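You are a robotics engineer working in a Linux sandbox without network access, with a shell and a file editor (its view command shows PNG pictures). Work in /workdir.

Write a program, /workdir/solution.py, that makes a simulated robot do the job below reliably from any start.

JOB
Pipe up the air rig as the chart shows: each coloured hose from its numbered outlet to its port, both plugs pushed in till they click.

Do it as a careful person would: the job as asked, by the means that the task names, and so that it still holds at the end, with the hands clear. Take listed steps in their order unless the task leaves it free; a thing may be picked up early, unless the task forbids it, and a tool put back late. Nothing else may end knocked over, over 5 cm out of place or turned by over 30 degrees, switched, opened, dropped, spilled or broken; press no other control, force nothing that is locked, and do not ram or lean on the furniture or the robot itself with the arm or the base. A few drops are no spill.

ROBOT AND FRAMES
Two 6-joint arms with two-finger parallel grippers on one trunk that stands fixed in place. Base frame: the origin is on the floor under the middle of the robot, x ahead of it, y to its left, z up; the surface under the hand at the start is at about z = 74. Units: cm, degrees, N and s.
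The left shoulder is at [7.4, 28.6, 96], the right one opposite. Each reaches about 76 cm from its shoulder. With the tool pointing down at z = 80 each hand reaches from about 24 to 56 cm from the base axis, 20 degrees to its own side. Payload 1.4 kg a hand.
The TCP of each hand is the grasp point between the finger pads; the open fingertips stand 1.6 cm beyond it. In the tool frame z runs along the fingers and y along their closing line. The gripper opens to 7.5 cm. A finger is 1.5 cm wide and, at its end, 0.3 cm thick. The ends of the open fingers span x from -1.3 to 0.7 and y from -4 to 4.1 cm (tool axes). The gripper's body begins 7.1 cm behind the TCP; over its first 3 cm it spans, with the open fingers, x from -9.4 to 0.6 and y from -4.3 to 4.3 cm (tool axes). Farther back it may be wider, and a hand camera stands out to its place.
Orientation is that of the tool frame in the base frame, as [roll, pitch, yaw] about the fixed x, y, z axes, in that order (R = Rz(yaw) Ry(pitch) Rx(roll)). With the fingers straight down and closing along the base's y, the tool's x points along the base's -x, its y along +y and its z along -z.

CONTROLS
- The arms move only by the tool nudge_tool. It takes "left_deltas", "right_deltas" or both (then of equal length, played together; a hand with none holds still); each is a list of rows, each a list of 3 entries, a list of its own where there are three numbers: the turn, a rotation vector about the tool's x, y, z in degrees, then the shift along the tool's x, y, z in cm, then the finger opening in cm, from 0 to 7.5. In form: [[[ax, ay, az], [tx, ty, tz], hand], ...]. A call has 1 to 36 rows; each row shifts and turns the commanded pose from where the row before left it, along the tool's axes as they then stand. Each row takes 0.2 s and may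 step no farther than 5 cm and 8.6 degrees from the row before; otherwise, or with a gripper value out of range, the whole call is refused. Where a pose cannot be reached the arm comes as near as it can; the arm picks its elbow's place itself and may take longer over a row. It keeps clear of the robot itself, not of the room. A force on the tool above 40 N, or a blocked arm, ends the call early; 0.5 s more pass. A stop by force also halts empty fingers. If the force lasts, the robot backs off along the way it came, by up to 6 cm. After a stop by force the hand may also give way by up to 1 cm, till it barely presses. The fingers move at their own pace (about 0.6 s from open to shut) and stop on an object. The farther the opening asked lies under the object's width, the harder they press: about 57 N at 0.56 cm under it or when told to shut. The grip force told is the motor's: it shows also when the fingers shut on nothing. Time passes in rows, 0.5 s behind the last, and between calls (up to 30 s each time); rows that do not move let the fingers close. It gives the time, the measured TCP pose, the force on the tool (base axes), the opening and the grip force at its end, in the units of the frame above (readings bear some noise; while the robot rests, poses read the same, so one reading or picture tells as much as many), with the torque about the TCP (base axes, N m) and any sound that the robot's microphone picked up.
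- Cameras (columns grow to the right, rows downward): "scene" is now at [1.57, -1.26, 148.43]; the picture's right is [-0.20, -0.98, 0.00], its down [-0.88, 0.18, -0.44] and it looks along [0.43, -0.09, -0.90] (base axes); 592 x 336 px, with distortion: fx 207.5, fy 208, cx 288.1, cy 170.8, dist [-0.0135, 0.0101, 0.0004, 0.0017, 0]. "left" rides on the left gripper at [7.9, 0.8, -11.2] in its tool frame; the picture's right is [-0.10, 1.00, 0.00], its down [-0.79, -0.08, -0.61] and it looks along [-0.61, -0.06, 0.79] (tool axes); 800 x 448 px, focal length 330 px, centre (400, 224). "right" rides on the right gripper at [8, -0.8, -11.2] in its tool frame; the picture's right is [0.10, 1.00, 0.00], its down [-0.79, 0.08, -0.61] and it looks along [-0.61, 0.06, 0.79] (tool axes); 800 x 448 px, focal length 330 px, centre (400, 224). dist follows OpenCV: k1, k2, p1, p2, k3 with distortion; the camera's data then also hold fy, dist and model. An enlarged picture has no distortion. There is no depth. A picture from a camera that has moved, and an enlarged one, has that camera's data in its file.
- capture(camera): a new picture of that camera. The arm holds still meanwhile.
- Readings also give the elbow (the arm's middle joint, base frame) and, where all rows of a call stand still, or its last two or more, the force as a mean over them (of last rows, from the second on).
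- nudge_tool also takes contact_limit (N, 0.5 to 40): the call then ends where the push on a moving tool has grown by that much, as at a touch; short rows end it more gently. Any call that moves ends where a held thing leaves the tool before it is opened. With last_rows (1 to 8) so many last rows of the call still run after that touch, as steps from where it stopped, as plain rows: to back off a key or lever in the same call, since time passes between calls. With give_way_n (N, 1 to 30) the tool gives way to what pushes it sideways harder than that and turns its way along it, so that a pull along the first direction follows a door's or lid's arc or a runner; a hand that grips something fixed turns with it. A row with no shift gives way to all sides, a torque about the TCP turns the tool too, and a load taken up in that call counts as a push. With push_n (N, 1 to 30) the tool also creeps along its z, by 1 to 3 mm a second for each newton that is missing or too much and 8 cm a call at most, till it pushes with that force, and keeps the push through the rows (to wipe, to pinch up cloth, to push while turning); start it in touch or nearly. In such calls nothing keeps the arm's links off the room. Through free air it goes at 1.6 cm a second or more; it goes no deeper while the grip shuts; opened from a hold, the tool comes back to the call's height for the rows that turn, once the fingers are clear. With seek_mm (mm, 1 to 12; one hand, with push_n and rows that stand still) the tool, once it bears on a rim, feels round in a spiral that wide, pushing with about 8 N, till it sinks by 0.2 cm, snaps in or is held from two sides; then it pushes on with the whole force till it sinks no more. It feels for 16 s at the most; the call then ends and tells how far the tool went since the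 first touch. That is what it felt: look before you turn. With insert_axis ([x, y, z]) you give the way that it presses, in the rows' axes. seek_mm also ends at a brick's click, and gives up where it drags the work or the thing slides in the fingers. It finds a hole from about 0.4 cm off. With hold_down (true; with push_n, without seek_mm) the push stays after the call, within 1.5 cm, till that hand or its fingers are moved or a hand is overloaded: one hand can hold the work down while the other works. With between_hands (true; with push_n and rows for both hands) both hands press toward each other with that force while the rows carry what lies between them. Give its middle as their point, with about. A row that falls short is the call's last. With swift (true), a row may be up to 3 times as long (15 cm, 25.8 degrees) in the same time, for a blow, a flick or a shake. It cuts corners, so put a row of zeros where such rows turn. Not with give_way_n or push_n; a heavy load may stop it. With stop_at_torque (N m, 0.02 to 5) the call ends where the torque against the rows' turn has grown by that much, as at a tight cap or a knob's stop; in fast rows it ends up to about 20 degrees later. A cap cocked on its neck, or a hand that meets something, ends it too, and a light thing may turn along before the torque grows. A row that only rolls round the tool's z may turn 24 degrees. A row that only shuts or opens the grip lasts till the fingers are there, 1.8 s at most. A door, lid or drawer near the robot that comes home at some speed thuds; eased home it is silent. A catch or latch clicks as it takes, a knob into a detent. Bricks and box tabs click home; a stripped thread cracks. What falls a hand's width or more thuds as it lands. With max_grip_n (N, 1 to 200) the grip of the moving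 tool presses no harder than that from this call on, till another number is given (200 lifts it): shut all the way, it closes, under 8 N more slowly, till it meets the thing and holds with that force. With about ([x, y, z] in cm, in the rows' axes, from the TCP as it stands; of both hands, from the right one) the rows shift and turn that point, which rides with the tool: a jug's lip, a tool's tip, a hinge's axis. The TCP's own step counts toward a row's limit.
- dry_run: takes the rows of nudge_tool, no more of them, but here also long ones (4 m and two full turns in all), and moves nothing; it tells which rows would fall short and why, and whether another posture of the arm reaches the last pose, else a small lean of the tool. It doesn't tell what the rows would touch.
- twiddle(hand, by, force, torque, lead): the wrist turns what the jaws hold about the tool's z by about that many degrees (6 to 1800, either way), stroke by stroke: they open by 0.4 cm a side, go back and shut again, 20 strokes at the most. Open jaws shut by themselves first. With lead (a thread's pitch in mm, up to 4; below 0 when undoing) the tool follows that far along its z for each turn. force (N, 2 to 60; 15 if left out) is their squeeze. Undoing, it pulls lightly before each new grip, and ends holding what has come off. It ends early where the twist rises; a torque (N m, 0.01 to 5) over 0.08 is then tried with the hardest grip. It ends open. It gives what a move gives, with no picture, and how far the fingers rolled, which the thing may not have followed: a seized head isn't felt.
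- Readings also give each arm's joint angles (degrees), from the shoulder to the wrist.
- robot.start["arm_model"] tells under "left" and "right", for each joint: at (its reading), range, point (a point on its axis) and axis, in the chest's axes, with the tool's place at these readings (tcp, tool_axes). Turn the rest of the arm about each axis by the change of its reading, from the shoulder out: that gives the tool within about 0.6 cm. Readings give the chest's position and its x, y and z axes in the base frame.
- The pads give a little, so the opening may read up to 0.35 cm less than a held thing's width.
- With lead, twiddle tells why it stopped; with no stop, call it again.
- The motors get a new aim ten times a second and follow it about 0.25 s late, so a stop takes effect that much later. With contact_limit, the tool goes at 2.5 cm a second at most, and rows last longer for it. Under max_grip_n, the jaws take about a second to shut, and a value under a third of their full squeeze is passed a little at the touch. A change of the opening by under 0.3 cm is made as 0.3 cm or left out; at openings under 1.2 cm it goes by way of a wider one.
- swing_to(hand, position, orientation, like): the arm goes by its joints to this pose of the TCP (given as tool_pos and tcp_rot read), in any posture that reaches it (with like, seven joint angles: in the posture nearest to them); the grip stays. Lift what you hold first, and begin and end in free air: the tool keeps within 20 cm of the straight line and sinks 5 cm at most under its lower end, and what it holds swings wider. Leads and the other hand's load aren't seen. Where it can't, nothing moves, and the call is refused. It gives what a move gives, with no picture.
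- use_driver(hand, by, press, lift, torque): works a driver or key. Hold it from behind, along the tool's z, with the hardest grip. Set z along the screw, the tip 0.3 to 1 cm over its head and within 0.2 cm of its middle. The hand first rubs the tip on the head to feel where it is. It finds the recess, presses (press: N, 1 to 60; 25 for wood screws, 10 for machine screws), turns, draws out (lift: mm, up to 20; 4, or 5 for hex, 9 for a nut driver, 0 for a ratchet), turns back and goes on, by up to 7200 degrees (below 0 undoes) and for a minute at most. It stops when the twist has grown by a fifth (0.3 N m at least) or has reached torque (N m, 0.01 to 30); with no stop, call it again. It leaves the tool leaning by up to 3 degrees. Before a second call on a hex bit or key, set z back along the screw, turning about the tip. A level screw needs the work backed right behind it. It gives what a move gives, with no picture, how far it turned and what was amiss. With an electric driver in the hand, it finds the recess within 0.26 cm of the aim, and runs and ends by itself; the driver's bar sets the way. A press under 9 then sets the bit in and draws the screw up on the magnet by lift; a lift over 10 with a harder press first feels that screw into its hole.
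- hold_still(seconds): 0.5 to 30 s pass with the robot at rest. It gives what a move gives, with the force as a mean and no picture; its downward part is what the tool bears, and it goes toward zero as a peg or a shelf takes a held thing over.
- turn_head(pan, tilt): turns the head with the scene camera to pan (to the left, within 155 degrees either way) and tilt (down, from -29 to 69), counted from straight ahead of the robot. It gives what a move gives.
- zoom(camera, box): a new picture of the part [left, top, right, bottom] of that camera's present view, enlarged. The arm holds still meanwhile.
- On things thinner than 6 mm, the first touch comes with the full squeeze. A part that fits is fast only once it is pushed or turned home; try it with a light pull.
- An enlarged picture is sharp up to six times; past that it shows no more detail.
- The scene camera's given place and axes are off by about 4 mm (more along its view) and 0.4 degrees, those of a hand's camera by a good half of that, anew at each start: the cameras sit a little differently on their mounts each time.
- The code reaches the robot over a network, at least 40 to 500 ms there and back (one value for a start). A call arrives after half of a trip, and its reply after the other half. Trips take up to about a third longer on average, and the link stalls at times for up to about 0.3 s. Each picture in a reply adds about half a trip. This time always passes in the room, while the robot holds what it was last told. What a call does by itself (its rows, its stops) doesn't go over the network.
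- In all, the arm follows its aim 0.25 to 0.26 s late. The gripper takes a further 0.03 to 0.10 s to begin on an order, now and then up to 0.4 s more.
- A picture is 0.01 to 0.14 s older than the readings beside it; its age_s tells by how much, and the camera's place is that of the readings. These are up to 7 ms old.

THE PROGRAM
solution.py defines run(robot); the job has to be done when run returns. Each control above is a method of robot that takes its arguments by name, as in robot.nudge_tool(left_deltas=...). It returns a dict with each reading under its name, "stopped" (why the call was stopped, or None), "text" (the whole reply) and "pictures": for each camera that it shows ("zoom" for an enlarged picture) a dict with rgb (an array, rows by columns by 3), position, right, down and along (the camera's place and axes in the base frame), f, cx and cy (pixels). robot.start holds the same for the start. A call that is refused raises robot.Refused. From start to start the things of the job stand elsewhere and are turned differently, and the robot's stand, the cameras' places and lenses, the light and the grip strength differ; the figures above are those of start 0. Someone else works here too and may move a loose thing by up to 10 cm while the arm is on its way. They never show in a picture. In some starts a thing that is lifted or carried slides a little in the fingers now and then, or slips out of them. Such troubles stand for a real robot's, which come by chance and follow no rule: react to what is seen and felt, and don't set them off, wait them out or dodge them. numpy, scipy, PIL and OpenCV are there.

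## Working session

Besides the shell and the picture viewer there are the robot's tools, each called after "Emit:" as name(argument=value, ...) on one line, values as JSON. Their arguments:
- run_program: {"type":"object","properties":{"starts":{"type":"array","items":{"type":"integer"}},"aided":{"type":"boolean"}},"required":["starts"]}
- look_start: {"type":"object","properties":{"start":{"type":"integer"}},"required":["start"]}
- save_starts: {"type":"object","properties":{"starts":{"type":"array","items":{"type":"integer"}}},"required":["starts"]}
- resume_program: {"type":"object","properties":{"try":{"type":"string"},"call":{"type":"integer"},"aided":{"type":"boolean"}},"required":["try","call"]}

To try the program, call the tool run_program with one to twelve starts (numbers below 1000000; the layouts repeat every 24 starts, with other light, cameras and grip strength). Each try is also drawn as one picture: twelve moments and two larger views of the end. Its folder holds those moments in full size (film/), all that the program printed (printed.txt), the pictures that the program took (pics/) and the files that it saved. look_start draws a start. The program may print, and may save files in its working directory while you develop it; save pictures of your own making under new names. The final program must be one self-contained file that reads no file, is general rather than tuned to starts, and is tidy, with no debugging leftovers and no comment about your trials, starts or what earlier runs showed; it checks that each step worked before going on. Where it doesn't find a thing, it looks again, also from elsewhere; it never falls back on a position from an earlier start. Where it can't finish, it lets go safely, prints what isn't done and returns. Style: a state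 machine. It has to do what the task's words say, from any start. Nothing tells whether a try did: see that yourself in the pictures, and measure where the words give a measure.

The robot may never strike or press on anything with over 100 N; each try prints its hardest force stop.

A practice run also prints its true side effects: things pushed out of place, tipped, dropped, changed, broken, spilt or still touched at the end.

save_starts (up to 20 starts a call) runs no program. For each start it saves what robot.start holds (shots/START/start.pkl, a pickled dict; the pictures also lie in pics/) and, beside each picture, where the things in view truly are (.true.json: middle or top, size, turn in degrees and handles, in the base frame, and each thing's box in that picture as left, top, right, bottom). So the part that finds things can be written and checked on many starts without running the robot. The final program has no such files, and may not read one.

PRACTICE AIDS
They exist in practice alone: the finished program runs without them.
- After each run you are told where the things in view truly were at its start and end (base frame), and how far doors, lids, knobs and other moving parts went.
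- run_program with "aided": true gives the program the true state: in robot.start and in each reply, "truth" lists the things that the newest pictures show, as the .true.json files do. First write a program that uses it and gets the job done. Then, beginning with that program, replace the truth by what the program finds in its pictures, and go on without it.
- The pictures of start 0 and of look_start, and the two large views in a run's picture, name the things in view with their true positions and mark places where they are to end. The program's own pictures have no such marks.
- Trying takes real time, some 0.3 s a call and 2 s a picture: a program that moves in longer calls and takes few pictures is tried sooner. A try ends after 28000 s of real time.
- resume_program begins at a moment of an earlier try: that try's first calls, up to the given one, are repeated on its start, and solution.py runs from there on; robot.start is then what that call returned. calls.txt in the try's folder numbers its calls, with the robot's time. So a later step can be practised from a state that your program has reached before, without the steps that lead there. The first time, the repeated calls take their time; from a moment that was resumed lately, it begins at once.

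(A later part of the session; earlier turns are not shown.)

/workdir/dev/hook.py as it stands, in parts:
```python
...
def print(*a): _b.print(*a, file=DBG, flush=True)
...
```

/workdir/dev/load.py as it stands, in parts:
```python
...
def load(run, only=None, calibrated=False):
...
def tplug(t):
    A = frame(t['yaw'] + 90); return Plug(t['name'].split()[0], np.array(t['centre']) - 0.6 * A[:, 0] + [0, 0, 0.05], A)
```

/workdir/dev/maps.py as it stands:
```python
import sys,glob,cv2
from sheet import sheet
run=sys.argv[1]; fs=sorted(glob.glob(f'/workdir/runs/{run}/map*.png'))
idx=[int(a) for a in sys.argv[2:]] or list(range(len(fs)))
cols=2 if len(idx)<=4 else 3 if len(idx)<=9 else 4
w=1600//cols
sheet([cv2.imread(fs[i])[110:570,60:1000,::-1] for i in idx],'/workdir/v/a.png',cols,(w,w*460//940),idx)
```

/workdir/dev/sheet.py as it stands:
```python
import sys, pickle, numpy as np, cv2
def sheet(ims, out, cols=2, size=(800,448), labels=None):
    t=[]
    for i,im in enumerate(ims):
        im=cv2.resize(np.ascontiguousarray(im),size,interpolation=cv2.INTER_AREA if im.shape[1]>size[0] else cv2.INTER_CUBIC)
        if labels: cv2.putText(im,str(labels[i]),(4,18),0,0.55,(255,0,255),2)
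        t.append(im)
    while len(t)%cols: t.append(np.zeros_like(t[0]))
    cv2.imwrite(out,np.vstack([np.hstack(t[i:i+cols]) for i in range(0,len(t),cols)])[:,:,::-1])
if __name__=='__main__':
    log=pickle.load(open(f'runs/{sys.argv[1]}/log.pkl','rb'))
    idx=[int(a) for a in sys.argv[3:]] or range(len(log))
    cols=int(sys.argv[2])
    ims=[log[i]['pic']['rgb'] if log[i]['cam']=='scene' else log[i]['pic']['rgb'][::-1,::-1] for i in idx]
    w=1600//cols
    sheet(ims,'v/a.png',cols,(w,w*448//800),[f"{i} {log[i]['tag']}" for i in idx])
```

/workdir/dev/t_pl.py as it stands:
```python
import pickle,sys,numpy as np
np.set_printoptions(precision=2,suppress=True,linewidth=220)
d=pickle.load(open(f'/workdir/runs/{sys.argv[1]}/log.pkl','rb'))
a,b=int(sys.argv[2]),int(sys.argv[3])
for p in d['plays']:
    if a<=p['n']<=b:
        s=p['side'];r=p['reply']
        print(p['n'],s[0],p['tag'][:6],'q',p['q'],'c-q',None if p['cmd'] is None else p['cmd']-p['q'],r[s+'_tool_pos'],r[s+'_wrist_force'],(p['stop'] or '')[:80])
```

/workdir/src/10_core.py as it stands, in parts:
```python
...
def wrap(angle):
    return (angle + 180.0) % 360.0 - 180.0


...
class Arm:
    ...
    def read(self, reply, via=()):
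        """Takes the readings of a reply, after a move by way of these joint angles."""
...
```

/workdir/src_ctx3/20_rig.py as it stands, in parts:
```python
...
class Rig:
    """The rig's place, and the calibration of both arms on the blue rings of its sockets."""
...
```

View /workdir/v/a.png

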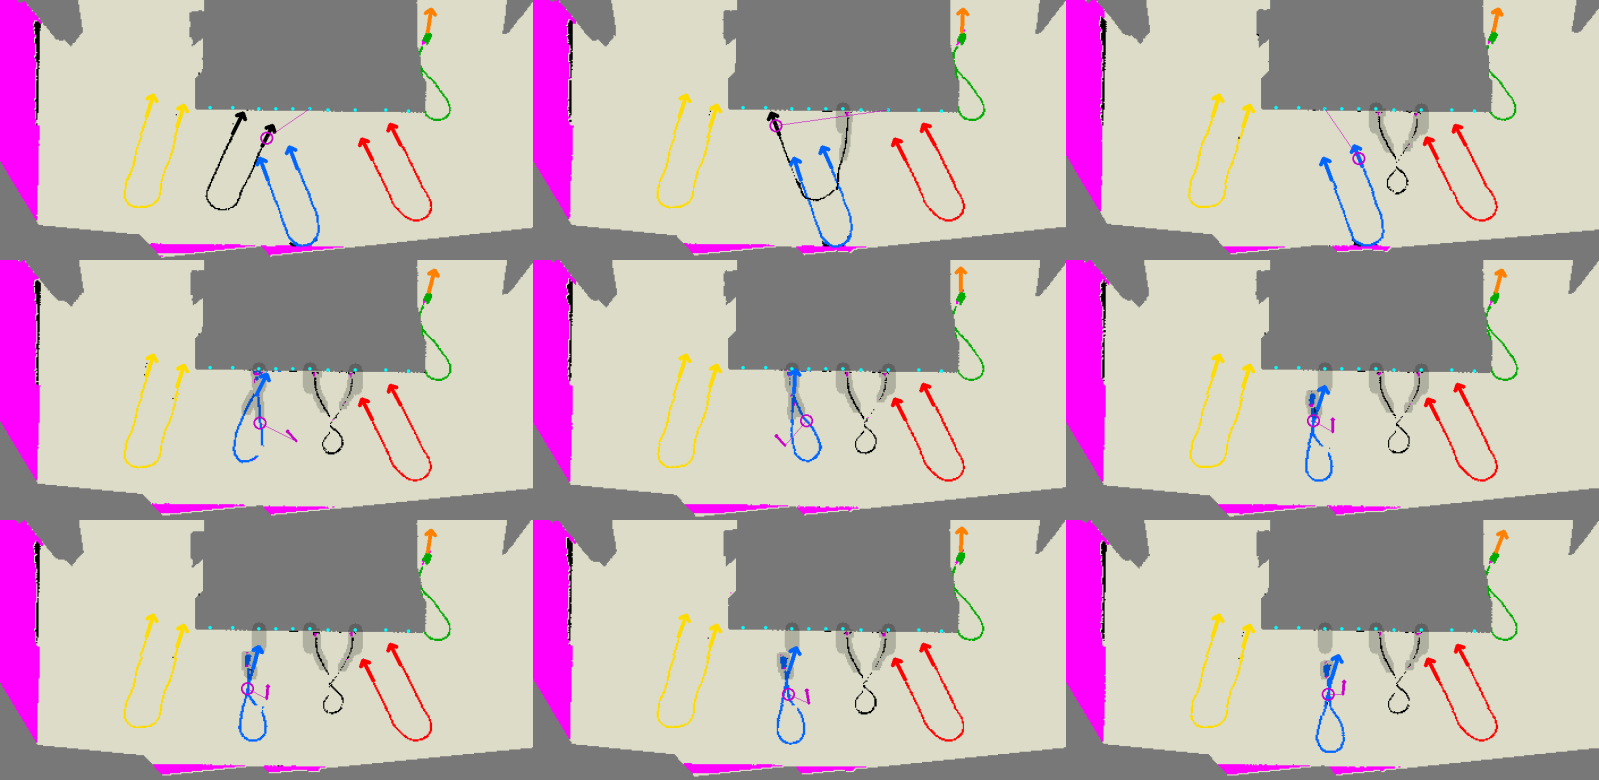

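```bash
cd /workdir; cat > dev/t_second.py <<'E'
from load import *
import re
for run in sys.argv[1:]:
    d=pickle.load(open(f'/workdir/runs/{run}/log.pkl','rb'))
    logs=d['log']; K=max(l['k'] for l in logs)
    T={}
    for l in logs:
        if l['tag']=='survey':
            for t in l['truth'] or []:
                if 'plug' in t['name']:
                    T.setdefault(l['k'],{}).setdefault(t['name'].split()[0],{})[t.get('id',None) or tuple(np.round(t['centre']))]=t
    fill={l['k']:l['filled'] for l in logs if l['tag']=='survey'}
    rig=[l['rig'] for l in logs][-1]; x0=min((48.43,53.43,58.43),key=lambda x:abs(x-rig[0])); y0=-4.41+5*round((rig[1]+4.41)/5)
    def P(k,c):
        out=[]
        for t in T.get(k,{}).get(c,{}).values():
            p=tplug(t); e=(p.place[0]-x0,p.place[1]-y0,wrap(p.heading),t['centre'][2])
            if all(np.hypot(e[0]-o[0],e[1]-o[1])>1 or abs(e[3]-o[3])>1 for o in out): out.append(e)
        return out
    for k in range(K):
        if k in fill and k+1 in fill:
            new=[n for n in fill[k+1] if n not in fill[k]]
            if new and list(fill[k+1].values()).count(fill[k+1][new[0]])==1:
                c=fill[k+1][new[0]]
                f=lambda L:' '.join('(%5.1f %5.1f h%4.0f%s)'%(a,b,h,' z%.1f'%z if z>74.9 else '') for a,b,h,z in L)
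                print(run[:3],run[9:],k,c,'S %5.1f'%Rig.SOCKETS[new[0]],f(sorted(P(k,c),key=lambda e:-e[1])),'=>',f([e for e in P(k+1,c) if e[3]<77]))
E
cd dev; OMP_NUM_THREADS=1 python t_second.py $(cd ../runs; ls -d 023_* 024_*)
```

```text
023 0 64 blue S   7.6 ( -8.3   6.6 h -17) (-12.5  -3.6 h -37) => (-11.9  -4.4 h -46)
023 13 3 blue S   7.6 ( -5.9   1.4 h  -3) ( -6.6  -5.0 h  -6) => ( -6.3  -4.9 h -23)
023 13 13 red S   3.8 (-14.6 -11.2 h -23) (-15.2 -13.6 h  -8) => (-13.7 -14.1 h -60)
023 15 4 blue S   7.6 ( -9.0   0.0 h  -2) ( -9.6  -5.4 h   0) => ( -8.3  -5.7 h -33)
023 15 45 red S   3.8 (-17.5  -5.3 h -37) (-19.2  -9.7 h -31) => (-18.4 -10.7 h -72)
023 5 14 black S  -3.8 ( -8.2   7.5 h  10) ( -8.0   3.1 h  17) => ( -7.6   8.3 h  17)
023 5 27 blue S   7.6 ( -6.0   5.6 h -20) (-10.8  -1.5 h -21) => ( -9.1  -3.1 h -33)
023 5 39 red S   3.8 (-12.6 -15.9 h  29) ( -8.8 -17.9 h  48) => ( -8.1 -16.9 h -32)
023 8 2 blue S   7.6 ( -3.4   0.9 h  -4) ( -4.0  -6.3 h  -4) => ( -3.8  -6.3 h  -7)
023 8 13 red S   3.8 ( -7.6   9.1 h   8) (-18.0  -8.7 h -52) => ( -5.2  11.4 h   8)
023 8 56 black S  -3.8 (-18.6  20.4 h  -1) (-22.4  14.9 h -58) => (-19.8  12.8 h  73)
024 0 2 blue S   7.6 (-11.5   0.1 h  13) ( -9.8  -6.9 h  13) => ( -9.0  -7.0 h -39)
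024 0 6 red S   3.8 ( -7.7 -16.4 h   0) ( -7.6 -23.6 h   0) => ( -8.8 -15.5 h -48)
024 0 9 yellow S   0.0 ( -9.4  26.2 h  19) ( -7.9  21.4 h  17) => ( -9.1  25.8 h  50)
024 0 11 green S -25.4 (  7.1 -34.6 h -22) (  4.5 -41.3 h -22) => ( -5.2 -31.0 h -48)
024 2 2 blue S   7.6 ( -5.0  -0.7 h -10) ( -6.3  -7.7 h -10) => ( -6.2  -7.4 h -29)
024 2 4 red S   3.8 ( -5.8 -13.3 h -16) ( -7.7 -20.3 h -16) => ( -7.7 -18.6 h -52)
024 2 6 black S  -3.8 ( -7.9  27.0 h -12) ( -7.9  21.8 h  -8) => ( -9.1  20.6 h  54)
024 2 9 yellow S   0.0 ( -0.9  39.2 h  -8) ( -7.7  27.2 h -31) => ( -6.2  24.8 h-136)
024 2 17 green S -25.4 ( -4.8 -32.1 h   4) ( -4.3 -39.3 h   4) => ( -4.1 -38.9 h -10)
024 5 0 black S  -3.8 ( -3.5  12.4 h -24) ( -6.4   5.9 h -25) => ( -3.7  11.2 h  21)
024 5 2 blue S   7.6 (-13.6   6.1 h  20) (-11.0  -0.4 h  22) => ( -3.3   7.3 h -30)
```

```bash
cd /workdir; grep -v "SHOWN" runs/024_start0/dbg.txt | cut -c1-130 | sed -n 3,95p
```

```text
#0 call 68 t 109 n=10 cpu 0.1 left black [43.47  2.8 ] h-1 t30 o3.0  -> (array([40., 24.]), 0)
  settled 0.03 [-0.   -0.01  0.02]
#1 call 99 t 159 n=10 cpu 0.1 left black [36.13  6.31] h-35 t30 o3.0  -> (array([36., 27.]), 0)
  settled 0.07 [ 0.01 -0.01  0.07]
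#2 call 131 t 213 n=10 cpu 0.0 right blue [36.24 -4.46] h13 t30 o3.0  -> 1
  settled 0.11 [0.09 0.04 0.05]
  held [-0.25  0.05  1.47] pitch 1.4 score 0.49 hole [0.07 0.05] tip [-1.79 -0.01 -0.1 ]
  settled 0.06 [-0.02  0.   -0.05]
    F 3 [ 0.57 -0.04  0.1 ] [-9.9 -8.3  1.9]  
    F 12 [ 1.4  -0.24  0.21] [-17.   -7.4   0.8]      -> [ 1.16 -0.1   0.15]
    F 21 [ 2.29 -0.52  0.37] [-28.3 -10.    0.9]  SNAP    -> [ 1.86 -0.23  0.13]
    -> [1.48 0.2  0.1 ]
The blue plug has clicked into 1
#3 call 174 t 279 n=9 cpu 0.0 right blue [ 38.56 -11.41] h-39 t30 o3.0  -> LID DOWN
  settled 0.06 [-0.02  0.02  0.05]
  held [-0.37  0.07  1.53] pitch 2.0 score 0.48 hole [0.03 0.16] tip [-1.59  0.17  0.04]
  settled 0.32 [-0.19 -0.21 -0.14]
    F 3 [ 0.2  -0.32 -0.16] [-10.8 -11.7   0.8]  
    F 12 [ 0.55 -0.56  0.01] [-15.3  -8.3   2.3]      -> [ 0.25 -0.62 -0.33]
  > withdraw 202
  held [-0.3   0.08  1.49] pitch 1.5 score 0.46 hole [0.12 0.37] tip [-1.74 -0.1  -0.27]
  settled 0.27 [-0.15 -0.15 -0.17]
    F 3 [ 0.19 -0.16  0.1 ] [-12.2 -11.5   1.3]  
    F 12 [ 0.54 -0.38  0.21] [-20.3 -10.3   2.5]      -> [ 0.28 -0.45 -0.07]
  > withdraw 217
  held [-0.31  0.06  1.5 ] pitch 1.7 score 0.46 hole [0.2  0.26] tip [-1.5  -0.06  0.24]
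  settled 0.10 [ 0.04 -0.06 -0.06]
    F 3 [ 0.4   0.01 -0.12] [-10.6 -11.9   0.6]  
    F 12 [ 1.31 -0.31  0.09] [-15.7  -7.2  -0.3]      -> [ 1.19 -0.24  0.01]
    F 21 [ 2.26 -0.67  0.13] [-31.6 -14.7   0.3]  SNAP    -> [ 1.81 -0.29 -0.05]
    -> [ 1.42  0.18 -0.08]
The blue plug has clicked into LID DOWN
#4 call 256 t 407 n=8 cpu 0.1 left yellow [36.57 19.12] h-1 t15 o2.4 HOSE -> (array([33.74, 20.84]), 12)
  settled 0.05 [-0.03 -0.03  0.02]
#5 call 287 t 453 n=8 cpu 0.0 left yellow [41.12 11.93] h1 t30 o3.0  -> (array([40., 17.]), 0)
  settled 0.16 [-0.15  0.03 -0.06]
#6 call 319 t 506 n=8 cpu 0.0 right red [ 40.   -20.98] h1 t30 o3.0  -> 2
  settled 0.08 [-0.08 -0.02  0.02]
  held [-0.48 -0.    1.59] pitch 3.4 score 0.40 hole [ 0.06 -0.01] tip [-1.68  0.05  0.16]
  settled 0.15 [0.06 0.04 0.14]
    F 3 [ 0.17 -0.07 -0.15] [-4.9 -2.3 -3.8]  
    F 12 [ 0.46 -0.31 -0.06] [-17.2  -5.3  -0.4]      -> [ 0.23 -0.3  -0.24]
  > withdraw 343
  held [-0.54  0.04  1.62] pitch 2.8 score 0.42 hole [0.14 0.19] tip [-1.55  0.07 -0.23]
  settled 0.03 [ 0.02 -0.03  0.  ]
    F 3 [ 0.41 -0.06 -0.05] [-9.9 -8.1  1. ]  
    F 12 [ 0.98 -0.31  0.19] [-13.3  -3.2  -2.3]      -> [ 0.68 -0.18 -0.01]
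  > withdraw 353
  held [-0.4  -0.    1.32] pitch 1.1 score 0.38 hole [-0.    0.28] tip [-1.46  0.13 -0.22]
  settled 0.03 [ 0.   -0.03  0.01]
    F 3 [ 0.2  -0.01 -0.03] [-8.2 -7.1 -0.2]  
    F 12 [ 1.02 -0.22  0.12] [-16.1  -7.   -0.8]      -> [ 0.89 -0.21  0.02]
    F 21 [ 1.93 -0.44  0.27] [-28.   -9.4  -0.6]  SNAP    -> [ 1.51 -0.26 -0.01]
    -> [ 1.18  0.17 -0.05]
The red plug has clicked into 2
#7 call 387 t 610 n=7 cpu 0.0 left red [ 38.69 -19.93] h-48 t30 o3.0  -> LID UP
  settled 0.40 [-0.11  0.17  0.35]
  held [-0.31 -0.07  1.76] pitch 3.2 score 0.48 hole [-0.04 -0.05] tip [-1.63 -0.07  0.15]
  settled 0.36 [ 0.26 -0.06  0.24]
    F 3 [0.77 0.   0.3 ] [-12.2   3.    1.4]  
    F 12 [ 1.11 -0.02  0.41] [-19.3   3.9   3.2]      -> [0.77 0.03 0.27]
  > withdraw 411
  held [-0.04 -0.03  1.31] pitch 1.9 score 0.49 hole [-0.05 -0.04] tip [-1.61 -0.08 -0.12]
  settled 0.03 [-0.02 -0.01  0.02]
    F 3 [ 0.59  0.06 -0.05] [-9.   2.7  0.8]  
    F 12 [1.06 0.12 0.13] [-15.1   1.1  -2.1]      -> [ 0.78  0.19 -0.06]
  > withdraw 422
  held [ 0.26 -0.01  0.87] pitch 0.3 score 0.48 hole [-0.07 -0.11] tip [-1.63  0.06 -0.05]
  settled 0.06 [-0.03 -0.05  0.01]
    F 3 [-0.03  0.01  0.07] [-5.7  0.   2.7]  
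    F 12 [0.9  0.06 0.32] [-12.5   2.1   1.9]      -> [0.66 0.16 0.16]
    F 21 [1.34 0.13 0.27] [0.  0.5 1.4] STOP SNAP    -> [1.2  0.14 0.19]
    -> [ 1.07 -0.15  0.18]
The red plug has clicked into LID UP
#8 call 458 t 718 n=6 cpu 0.4 left black [30.96 28.73] h-22 t15 o2.4 HOSE -> (array([31.08, 33.33]), -6)
Trouble: the hand has no room
  > recover 462
#9 call 483 t 756 n=6 cpu 0.4 left yellow [39.86 17.22] h17 t30 o3.0  -> 3
  settled 0.08 [ 0.04 -0.01  0.06]
  held [-0.24 -0.02  1.45] pitch 0.4 score 0.49 hole [-0.11  0.15] tip [-1.79  0.01 -0.14]
  settled 0.15 [-0.12  0.08  0.01]
    F 3 [-0.02  0.3  -0.11] [-7.3  6.8  2.1]  
    F 12 [0.27 0.36 0.04] [-11.    0.5   0.5]      -> [ 0.09  0.47 -0.12]
  > withdraw 508
  held [-0.27 -0.01  1.55] pitch 0.9 score 0.50 hole [-0.16  0.24] tip [-1.68  0.11 -0.1 ]
  settled 0.22 [-0.08  0.18 -0.11]
    F 3 [ 0.05  0.39 -0.07] [-8.8  8.7  0.8]  
    F 12 [ 0.3   0.47 -0.02] [-19.7   9.5   1. ]      -> [ 0.12  0.58 -0.07]
  > withdraw 523
  held [-0.36 -0.03  1.66] pitch 1.4 score 0.51 hole [-0.19  0.28] tip [-1.64 -0.02 -0.07]
  settled 0.05 [-0.03  0.04 -0.  ]
    F 3 [ 0.29  0.28 -0.08] [-10.2   9.5   1.8]  
    F 12 [1.3  0.12 0.08] [-17.    8.5  -0.7]      -> [ 1.12  0.24 -0.01]
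```

```bash
cd /workdir; grep "^#\|Trouble\|TEXT" runs/024_start0/dbg.txt | cut -c1-130 | sed -n '12,60p'; cd dev; python maps.py 024_start0 0 1 2 4 5 6 8 9 10 13 14 20
```

```text
#10 call 556 t 871 n=5 cpu 0.0 right yellow [38.45 21.05] h50 t30 o3.0  -> SWING OVER
#11 call 609 t 954 n=4 cpu 0.3 right green [ 51.97 -45.87] h-22 t30 o3.0  -> SWING HOME
#12 call 657 t 1031 n=3 cpu 0.0 right green [ 42.2 -35.5] h-48 t30 o3.0  -> 5
#13 call 707 t 1111 n=2 cpu 1.1 None
#14 call 724 t 1136 n=2 cpu 0.4 left black [32.01 28.67] h-19 t15 o2.4 HOSE -> (array([32.77, 31.88]), -25)
#15 call 756 t 1186 n=2 cpu 0.1 left black [32.4  32.83] h-11 t15 o2.4 HOSE -> (array([31.05, 31.45]), -16)
#16 call 787 t 1235 n=2 cpu 0.3 left black [31.42 31.87] h-6 t15 o2.4 HOSE -> (array([31.59, 34.98]), -14)
Trouble: the fingers have no room
#17 call 812 t 1272 n=2 cpu 1.0 None
#18 call 829 t 1297 n=2 cpu 0.4 left black [31.28 31.87] h-8 t15 o2.4 HOSE -> (array([31.64, 35.89]), -30)
#19 call 862 t 1348 n=2 cpu 0.2 left black [30.97 36.84] h-21 t15 o2.4 HOSE -> (array([31.01, 33.37]), -6)
#20 call 894 t 1399 n=2 cpu 0.6 None
#21 call 911 t 1424 n=2 cpu 0.4 left black [32.44 32.81] h-7 t15 o2.4 HOSE -> (array([33.72, 37.23]), -36)
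Trouble: the fingers have no room
#22 call 935 t 1457 n=2 cpu 0.2 left black [31.08 32.92] h5 t15 o2.4 HOSE -> (array([31.59, 29.08]), 12)
#23 call 966 t 1506 n=2 cpu 0.2 left black [31.76 28.58] h16 t15 o2.4 HOSE -> (array([31.49, 26.16]), 5)
#24 call 1000 t 1560 n=2 cpu 0.1 left black [32.53 26.67] h7 t15 o2.4 HOSE -> (array([32.89, 22.22]), 10)
#25 call 1030 t 1607 n=2 cpu 0.1 left black [33.03 21.28] h9 t15 o2.4 HOSE -> (array([32.97, 19.21]), 5)
Trouble: the hose is not where it was
```

View /workdir/v/a.png

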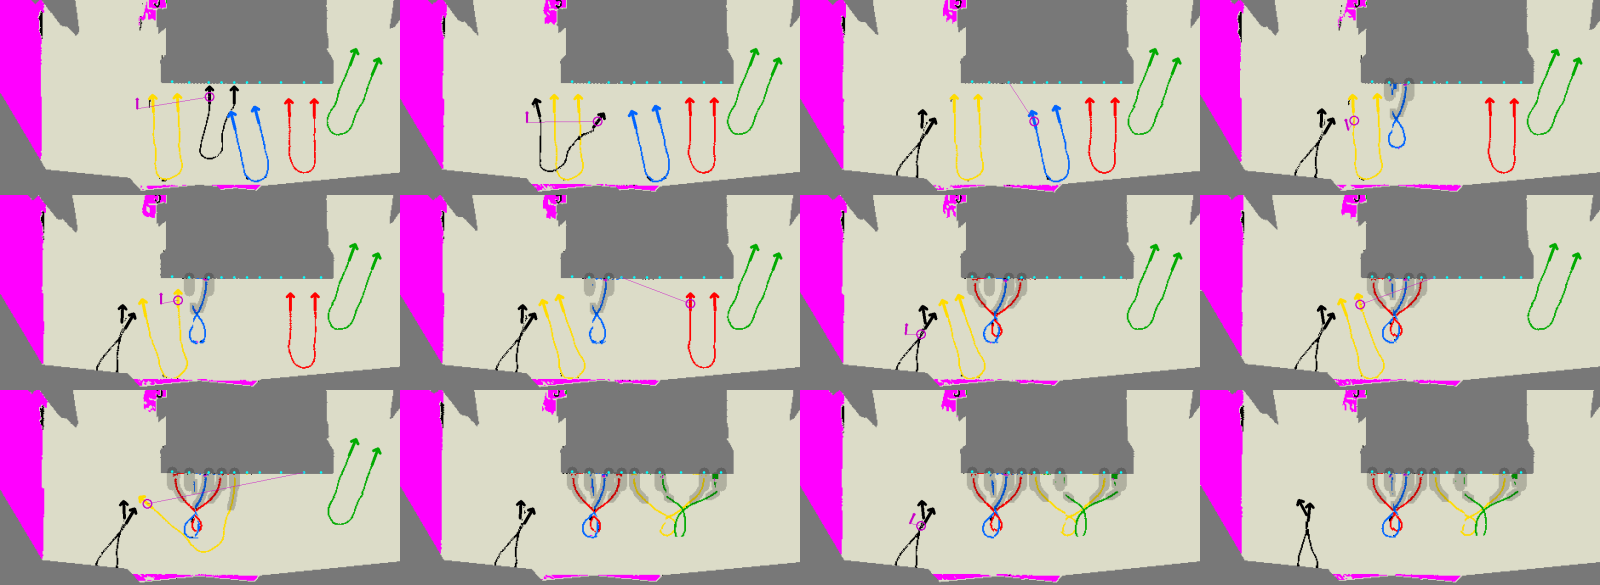

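```bash
cd /workdir; grep "^#\|Trouble\|TEXT\|> put" runs/024_start2/dbg.txt | cut -c1-120 | sed -n '7,60p'; cat runs/02[34]*/dbg.txt | grep SHOWN | grep -v 024_start5 | sort | uniq -c | sort -rn | head -8; cd dev; python maps.py 024_start2 6 8 9 10 11 12 13 14 15 16 17 18 19 20 22 23
```

```text
#6 call 318 t 656 n=6 cpu 0.0 left black [40.   26.87] h-9 t30 o3.0  -> 4
#7 call 383 t 790 n=5 cpu 0.0 left black [38.82 25.73] h54 t30 o3.0  -> CLAMP SHUT
#8 call 460 t 942 n=4 cpu 0.4 left yellow [51.81 36.73] h-27 t15 o2.4 HOSE -> (array([30.15, 38.37]), -36)
#9 call 494 t 1015 n=4 cpu 0.0 left yellow [47.17 44.42] h-10 t30 o3.0  -> 3
#10 call 572 t 1171 n=3 cpu 0.3 left yellow [40.89 29.15] h43 t30 o3.0  -> (array([30., 24.]), 60)
#11 call 604 t 1238 n=3 cpu 0.0 right yellow [29.5  24.47] h79 t30 o3.0  -> SWING OVER
  > put_back 742
#12 call 766 t 1574 n=3 cpu 0.2 left yellow [26.14 15.95] h219 t15 o2.4 HOSE -> (array([24.02, 13.76]), 247)
#13 call 798 t 1643 n=3 cpu 0.2 left yellow [24.97 14.71] h225 t15 o2.4 HOSE -> (array([24.16, 14.73]), 247)
  TEXT 801 take_hose nudge_tool ["left hand out of reach, approached as far as the arm can: row 22 (row 22: the arm woul
#14 call 832 t 1717 n=3 cpu 0.3 right yellow [22.45 11.32] h93 t15 o2.4 HOSE -> (array([24.21, 11.86]), 115)
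  TEXT 834 take_hose nudge_tool ["right hand out of reach, approached as far as the arm can: row 16 (row 16: the arm wou
Trouble: the hand has no room
#15 call 856 t 1764 n=3 cpu 0.2 right yellow [24.41  8.09] h122 t15 o2.4 HOSE -> (array([26.6 ,  8.65]), 146)
  TEXT 859 take_hose nudge_tool ["right hand out of reach, approached as far as the arm can: row 20 (row 20: the arm wou
Trouble: the fingers have no room
#16 call 881 t 1818 n=3 cpu 0.2 right yellow [24.95  6.92] h112 t15 o2.4 HOSE -> (array([27.52,  7.86]), 135)
#17 call 915 t 1893 n=3 cpu 0.1 right green [ 42.53 -27.02] h4 t30 o3.0  -> SWING HOME
#18 call 966 t 1996 n=2 cpu 0.0 right green [ 43.17 -33.46] h-11 t30 o3.0  -> 5
#19 call 1028 t 2122 n=1 cpu 0.1 right yellow [30.2  10.22] h85 t15 o2.4 HOSE -> (array([25.16,  7.03]), 79)
#20 call 1062 t 2198 n=1 cpu 0.0 right yellow [24.33 11.8 ] h74 t30 o3.0  -> SWING OVER
Trouble: the hand has no room
#21 call 1087 t 2250 n=1 cpu 0.0 right yellow [24.34 11.79] h74 t30 o3.0  -> SWING OVER
Trouble: the hand has no room
#22 call 1112 t 2301 n=1 cpu 0.1 right yellow [21.76  2.45] h94 t15 o2.4 HOSE -> (array([23.64,  3.65]), 95)
  TEXT 1115 take_hose nudge_tool ["right hand out of reach, approached as far as the arm can: row 15 (row 15: the arm wo
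Trouble: the fingers have no room
#23 call 1137 t 2352 n=1 cpu 0.1 left yellow [25.19  1.4 ] h-135 t15 o2.4 HOSE -> (array([27.02,  2.62]), -134)
  TEXT 1139 take_hose nudge_tool ["left hand out of reach, approached as far as the arm can: row 22 (row 22: the arm wou
#24 call 1170 t 2422 n=1 cpu 0.0 right yellow [23.02 11.95] h90 t30 o3.0  -> SWING OVER
    317   SHOWN [('LID DOWN', None)]
     15   SHOWN [('1', np.False_), ('LID DOWN', None)]
      1   SHOWN [('LID DOWN', None), ('SWING OVER', np.False_)]
      1   SHOWN [('1', np.False_)]
```

View /workdir/v/a.png

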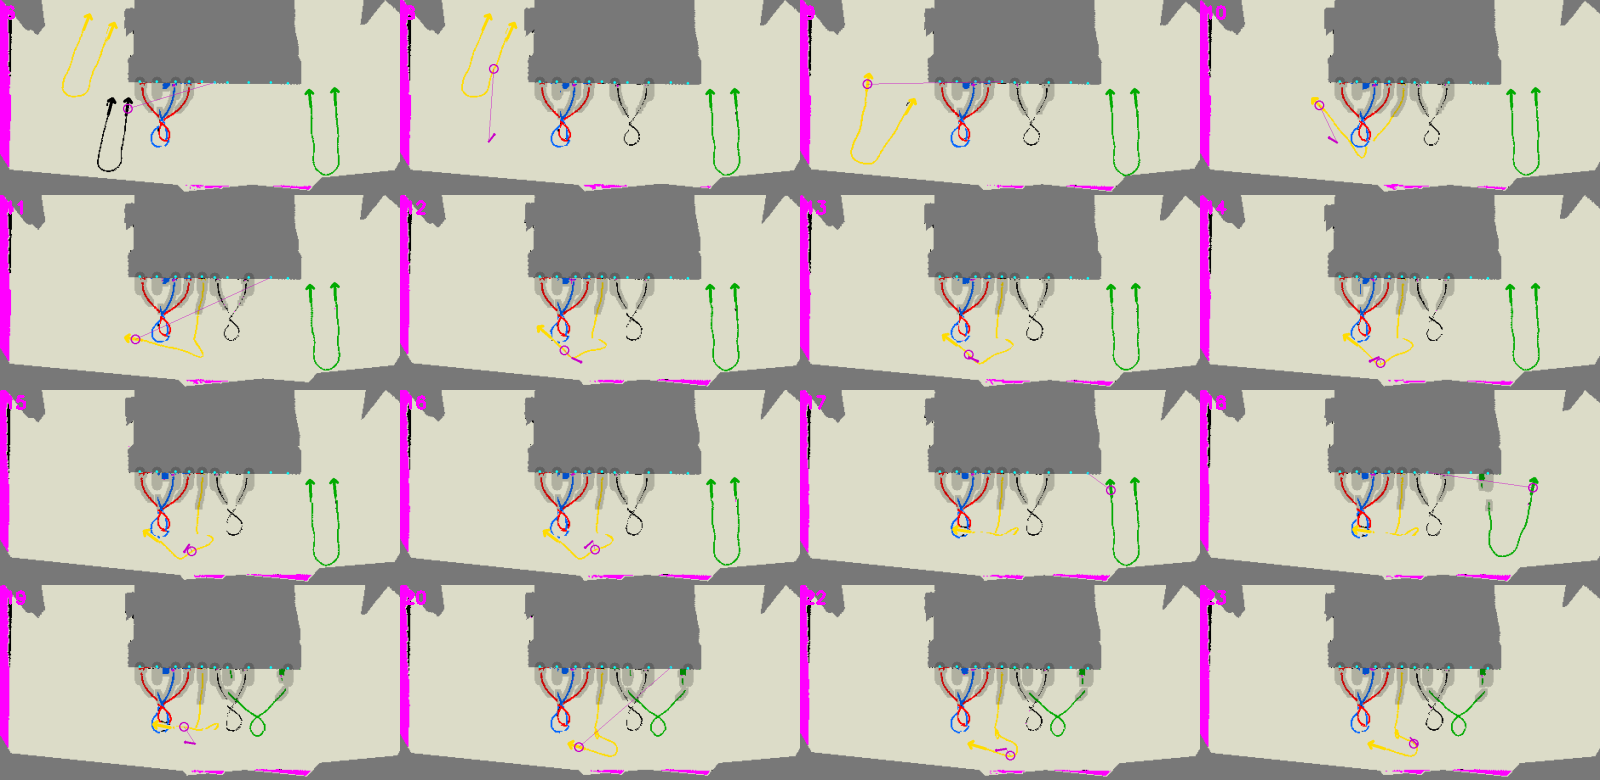

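```bash
cd /workdir; awk '/^#11 /,/^#12 /' runs/024_start2/dbg.txt | cut -c1-130; python dev/t_pl.py 024_start2 624 646 | cut -c1-170
```

```text
#11 call 604 t 1238 n=3 cpu 0.0 right yellow [29.5  24.47] h79 t30 o3.0  -> SWING OVER
  settled 0.51 [-0.08 -0.08  0.49]
  held [-0.3   0.05  1.89] pitch 3.7 score 0.54 hole [ 0.07 -0.03] tip [-1.5  -0.08  0.28]
  settled 0.10 [-0.09  0.03 -0.02]
    F 3 [0.94 0.32 0.39] [-11.6  -1.9   3.3]  
    F 12 [1.25 0.23 0.52] [-23.3  -3.8   2.8]      -> [0.95 0.18 0.36]
    F 21 [1.04 0.22 0.42] [-0.2  1.1 -0.5] STOP     -> [0.91 0.24 0.32]
    F 23 [1.01 0.28 0.39] [ 0.1  0.6 -0.3] STOP     -> [0.89 0.23 0.35]
    F 25 [1.15 0.28 0.51] [ 0.4  2.4 -1.3] STOP     -> [0.91 0.24 0.33]
  > withdraw 639
    -> [-5.83 -1.85 -2.88]
  held [-0.32  0.05  1.89] pitch 3.4 score 0.52 hole [ 0.19 -0.01] tip [-1.77 -0.11 -0.09]
  settled 0.12 [-0.    0.11  0.05]
    F 3 [0.97 0.19 0.19] [-12.5  -3.3   2.1]  
    F 12 [1.27 0.05 0.33] [-22.7  -2.9   2.4]      -> [0.96 0.02 0.2 ]
    F 21 [1.05 0.06 0.21] [ 0.2  1.  -1.2] STOP     -> [0.93 0.03 0.17]
    F 23 [1.04 0.08 0.22] [ 0.3  0.7 -0.8] STOP     -> [0.94 0.03 0.17]
    F 25 [1.1 0.1 0.3] [ 1.1  0.5 -1.2] STOP     -> [0.91 0.07 0.17]
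  > withdraw 664
    -> [-5.97 -1.52 -2.85]
  held [-0.28  0.07  1.87] pitch 3.5 score 0.52 hole [0.2 0. ] tip [-1.72  0.    0.06]
  settled 0.09 [-0.07  0.04 -0.04]
    F 3 [0.89 0.15 0.43] [-10.2  -2.4   1.5]  
    F 12 [ 1.21 -0.01  0.55] [-23.7  -3.4   2.7]      -> [ 0.92 -0.09  0.37]
    F 21 [ 1.54 -0.07  0.71] [-31.2  -4.    2.3]      -> [ 0.95 -0.13  0.38]
    F 23 [ 1.12 -0.05  0.5 ] [-0.4  2.3 -0.6] STOP     -> [ 0.9  -0.09  0.36]
    F 25 [1.14 0.01 0.52] [-1.1  2.   1. ] STOP     -> [ 0.93 -0.08  0.36]
  > withdraw 689
    -> [-6.29 -1.37 -3.35]
  held [-0.3   0.06  1.87] pitch 3.9 score 0.53 hole [ 0.11 -0.1 ] tip [-1.63  0.1   0.21]
  settled 0.09 [-0.05  0.01 -0.08]
    F 3 [0.91 0.02 0.39] [-10.9  -3.4   2.2]  
    F 12 [ 1.25 -0.11  0.51] [-23.6  -3.8   3. ]      -> [ 0.94 -0.14  0.35]
    F 21 [ 1.54 -0.13  0.67] [-33.3  -5.1   3.2]      -> [ 0.97 -0.25  0.35]
    F 23 [ 1.11 -0.19  0.42] [ 0.1  0.3 -1.2] STOP     -> [ 0.95 -0.21  0.32]
    F 25 [ 1.08 -0.16  0.45] [ 1.   2.1 -1.2] STOP     -> [ 0.94 -0.19  0.33]
  > withdraw 714
    -> [-6.57 -1.35 -3.43]
  held [-0.27  0.02  1.85] pitch 3.5 score 0.53 hole [0.16 0.02] tip [-1.78 -0.13 -0.15]
  settled 0.05 [ 0.01 -0.04 -0.04]
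    F 3 [0.93 0.07 0.41] [-11.3  -1.9   1.2]  
    F 12 [1.21 0.07 0.56] [-23.6  -5.7   4.1]      -> [ 0.89 -0.    0.39]
    F 21 [1.04 0.06 0.46] [ 0.6  0.3 -1.4] STOP     -> [ 0.87 -0.01  0.39]
    F 23 [1.01 0.05 0.44] [ 0.2  0.6 -0.3] STOP     -> [ 0.88 -0.01  0.38]
    F 25 [1.01 0.05 0.48] [ 0.8  1.9 -0.7] STOP     -> [0.88 0.03 0.39]
  > withdraw 739
    -> [-6.18 -1.78 -3.1 ]
  > put_back 742
#12 call 766 t 1574 n=3 cpu 0.2 left yellow [26.14 15.95] h219 t15 o2.4 HOSE -> (array([24.02, 13.76]), 247)
624 r push q [ 24.02  29.34 114.59  10.61  99.8   19.38] c-q [-0.71 -0.86  0.83 -1.14 -0.56 -0.64] [43.84, -14.75, 79.27] [1.9, 2.1, -1.6] 
625 r push q [ 24.14  29.34 114.77  10.29  99.8   19.48] c-q [ 0.39 -0.86  0.82 -1.28  0.8  -0.74] [43.75, -14.51, 79.23] [5.4, 1.2, -0.6] 
626 r push q [ 24.14  29.33 114.83  10.23  99.8   19.37] c-q [ 0.39 -0.85  0.77 -1.39  0.9  -0.63] [43.74, -14.52, 79.22] [2.3, 0.8, -1.3] 
627 r push q [ 23.9   30.41 112.95  10.27  99.8   19.12] c-q [-0.82  0.85 -0.79 -0.08  0.24 -0.61] [44.77, -14.5, 79.33] [-7.0, -1.1, 1.0] 
628 r push q [ 23.71  30.69 111.93  10.59  99.8   19.06] c-q [-1.12  1.   -1.5  -2.63  0.59 -0.8 ] [45.27, -14.45, 79.57] [-11.6, -1.9, 3.3] 
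629 r push q [ 23.45  31.08 110.75  11.64  99.8   18.7 ] c-q [ -2.17   0.29  -4.42 -15.07   3.57  -0.73] [45.6, -14.58, 79.72] [-23.3, -3.8, 2.8] 
630 r push q [ 23.5   31.14 110.73  12.32  99.69  18.88] c-q [-0.05 -0.06  0.02 -0.68  0.12 -0.18] [45.2, -14.31, 79.6] [-1.7, -0.8, 0.4] 
631 r seat q [ 23.5   31.18 110.54  12.35  99.69  18.82] c-q [ -3.22  -0.9   -6.01 -29.37   7.49  -0.86] [45.36, -14.45, 79.65] [-0.2, 1.1, -0.5] stopped in row 11 (right
633 r seat q [ 23.5   31.18 110.71  12.35  99.5   18.86] c-q [ 0.   -0.   -0.17  0.    0.19 -0.04] [45.21, -14.37, 79.57] [-1.9, -0.3, 0.5] 
634 r seat q [ 23.5   31.16 110.64  12.24  99.5   18.77] c-q [ -3.43  -1.18  -6.32 -31.92   9.04  -0.79] [45.35, -14.46, 79.63] [0.1, 0.6, -0.3] stopped in row 11 (right 
636 r seat q [ 23.5   31.1  110.77  12.36  99.5   18.79] c-q [ 0.    0.07 -0.13 -0.13  0.   -0.02] [45.18, -14.36, 79.6] [0.9, 0.5, 0.0] 
637 r seat q [ 23.43  31.05 110.65  12.    99.5   18.81] c-q [ -3.57  -1.35  -6.92 -34.34   9.84  -0.79] [45.48, -14.46, 79.73] [0.4, 2.4, -1.3] stopped in row 10 (right 
639 r seat q [ 23.43  31.12 110.8   12.24  99.33  18.79] c-q [ 0.   -0.06 -0.15 -0.25  0.17  0.02] [45.2, -14.36, 79.58] [-0.5, 0.3, -0.4] 
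640 r withdr q [ 23.73  31.56 114.74  20.98  97.53  18.82] c-q [ 0.5   1.05  0.53  1.29 -0.62 -0.36] [38.87, -16.25, 77.06] [0.7, -1.6, 2.4] 
641 r withdr q [ 23.73  31.54 114.62  21.14  97.53  18.78] c-q [ 0.    0.02  0.12 -0.16  0.    0.04] [38.96, -16.41, 77.11] [-1.2, 0.2, 0.3] 
642 r withdr q [ 24.65  28.16 117.76   9.26  99.79  19.97] c-q [ 0.56 -1.59  0.83 -0.97  1.21  0.44] [42.42, -14.7, 78.81] [6.7, 1.2, -2.1] 
643 r align q [ 25.    27.46 118.12   8.85 100.31  20.25] c-q [ 0.46 -1.49  0.59 -0.79  1.11  0.16] [42.5, -14.56, 79.17] [6.6, 2.5, -3.4] 
645 r push q [ 24.48  28.78 115.85   9.4  100.31  19.79] c-q [-0.42  1.05 -0.89  0.85 -0.1  -0.38] [43.59, -14.68, 79.24] [-6.7, -1.5, 1.7] 
646 r push q [ 24.48  29.06 115.25   9.76 100.3   19.72] c-q [-0.55  1.2  -1.05  0.82 -0.78 -0.3 ] [43.74, -14.56, 79.27] [-6.5, -2.4, 0.9] 
```

```bash
cd /workdir; cat runs/02[34]*/dbg.txt | grep "TEXT\|REFUSED" | cut -c1-330 | sed 's/TEXT [0-9]* //; s/row [0-9]*/row/g' | sort | uniq -c | sort -rn | head -12; python - <<'E'
import glob,re
rows=[]
for f in sorted(glob.glob('/workdir/runs/02[0-4]*/dbg.txt')):
    L=open(f).read().split('\n')
    for i,l in enumerate(L):
        if l.startswith('    F 3 ') and L[i+1].startswith('    F 12') and '->' in L[i+1]:
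            t=float(re.search(r'\[\s*(\S+)',l).group(1)); d=float(re.search(r'-> \[\s*(\S+)',L[i+1]).group(1))
            j=i+2; out='W'
            if 'SNAP' in L[i+1]: out='S12'
            while L[j].startswith('    F 2'):
                out='S' if 'SNAP' in L[j] else 'fail' if out!='S' else out; j+=1
            rows.append((round(d-t,2),t,d,out))
for r in sorted(rows): print('%.2f/%.2f%s'%(r[0],r[2],r[3][0]),end=' ')
E
```

```text
      2   take_hose nudge_tool ["left hand out of reach, approached as far as the arm can: row (row: the arm would meet the robot's body; short by 0.4 cm and 0.0 degrees)"] 
      2   seat nudge_tool [] stopped in row (left hand): the force on the tool passed its limit at 40 N (the readings are from after the
      2   let_go nudge_tool [] stopped in row (left hand): the force on the tool passed its limit at 40 N (the readings are from after the 
      1   take_hose nudge_tool ["right hand out of reach, approached as far as the arm can: row (row: the arm would meet the robot's body; short by 1.5 cm and 1.0 degrees)"] 
      1   take_hose nudge_tool ["right hand out of reach, approached as far as the arm can: row (row: the arm would meet the robot's body; short by 1.0 cm and 0.0 degrees)"] 
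      1   take_hose nudge_tool ["right hand out of reach, approached as far as the arm can: row (row: the arm would meet the robot's body; short by 0.6 cm and 0.0 degrees)"] 
      1   lay nudge_tool ['heard: pop'] 
-0.42/-0.19W -0.40/0.16W -0.35/-0.08W -0.32/0.21W -0.27/-0.05W -0.26/-0.04W -0.25/-0.02W -0.23/-0.01W -0.19/0.33W -0.18/0.04W -0.16/0.05W -0.14/0.15W -0.14/0.17W -0.14/0.26W -0.13/-0.46W -0.12/0.07W -0.10/0.17W -0.06/0.15W -0.06/0.23W -0.06/0.28W -0.05/0.25W -0.04/0.06W -0.04/0.28W -0.04/0.38W -0.04/0.89f -0.04/0.89f -0.03/0.20W -0.03/0.21W -0.03/0.25W -0.03/0.26W -0.03/0.78W -0.03/0.89f -0.03/0.92f -0.01/0.20W -0.01/0.20W -0.01/0.24W -0.01/0.25W -0.01/0.30W -0.01/0.36W -0.01/0.37W -0.01/0.42W -0.01/0.47W -0.01/0.56W -0.01/0.96f -0.01/0.97f -0.01/1.01f 0.00/0.19W 0.00/0.22W 0.00/0.22W 0.00/0.24W 0.00/0.37W 0.00/0.42W 0.00/0.77W 0.01/0.21W 0.01/0.22W 0.01/0.26W 0.01/0.35W 0.01/0.54W 0.01/0.95f 0.02/0.22W 0.02/0.23W 0.02/0.24W 0.02/0.25W 0.02/0.26W 0.02/0.27W 0.02/0.28W 0.02/0.35W 0.02/0.60W 0.02/0.88f 0.03/0.18W 0.03/0.18W 0.03/0.24W 0.03/0.32W 0.03/0.33W 0.03/0.40W 0.03/0.40W 0.03/0.46W 0.03/0.92f 0.03/0.94f 0.04/0.25W 0.04/0.40W 0.04/0.73W 0.05/0.25W 0.05/0.26W 0.05/0.27W 0.05/0.27W 0.05/0.30W 0.05/0.38W 0.06/-0.09W 0.06/0.23W 0.06/0.29W 0.06/0.34W 0.06/0.57W 0.07/-0.05W 0.07/0.12W 0.07/0.29W 0.07/0.33W 0.08/0.25W 0.08/0.28W 0.08/0.51W 0.09/0.28W 0.09/0.35W 0.09/0.50W 0.10/0.28W 0.10/0.51W 0.11/0.09W 0.15/0.30W 0.17/0.40W 0.17/0.44W 0.19/0.78W 0.27/0.68W 0.28/0.62W 0.32/0.60S 0.42/1.17f 0.46/0.62S 0.47/1.06f 0.47/1.21f 0.48/1.26f 0.49/0.70S 0.49/1.14S 0.50/0.98S 0.50/1.08S 0.50/1.24f 0.51/0.95S 0.51/1.11f 0.52/0.76S 0.53/1.05S 0.53/1.13S 0.54/0.98S 0.54/1.05S 0.54/1.19f 0.56/1.05S 0.56/1.19S 0.57/1.20S 0.58/1.01S 0.59/1.12S 0.59/1.16S 0.60/0.99S 0.60/1.43S 0.61/1.35f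 0.62/1.07S 0.62/1.27f 0.63/0.91S 0.63/1.06f 0.64/0.98S 0.64/1.16S 0.64/1.29f 0.65/1.03S 0.65/1.17S 0.66/0.96S 0.67/0.95S 0.67/1.32S 0.68/0.56S 0.69/0.66S 0.69/0.89S 0.69/1.05S 0.71/1.03S 0.72/1.10S 0.79/1.19S 0.83/1.12S 0.91/1.09S 
```

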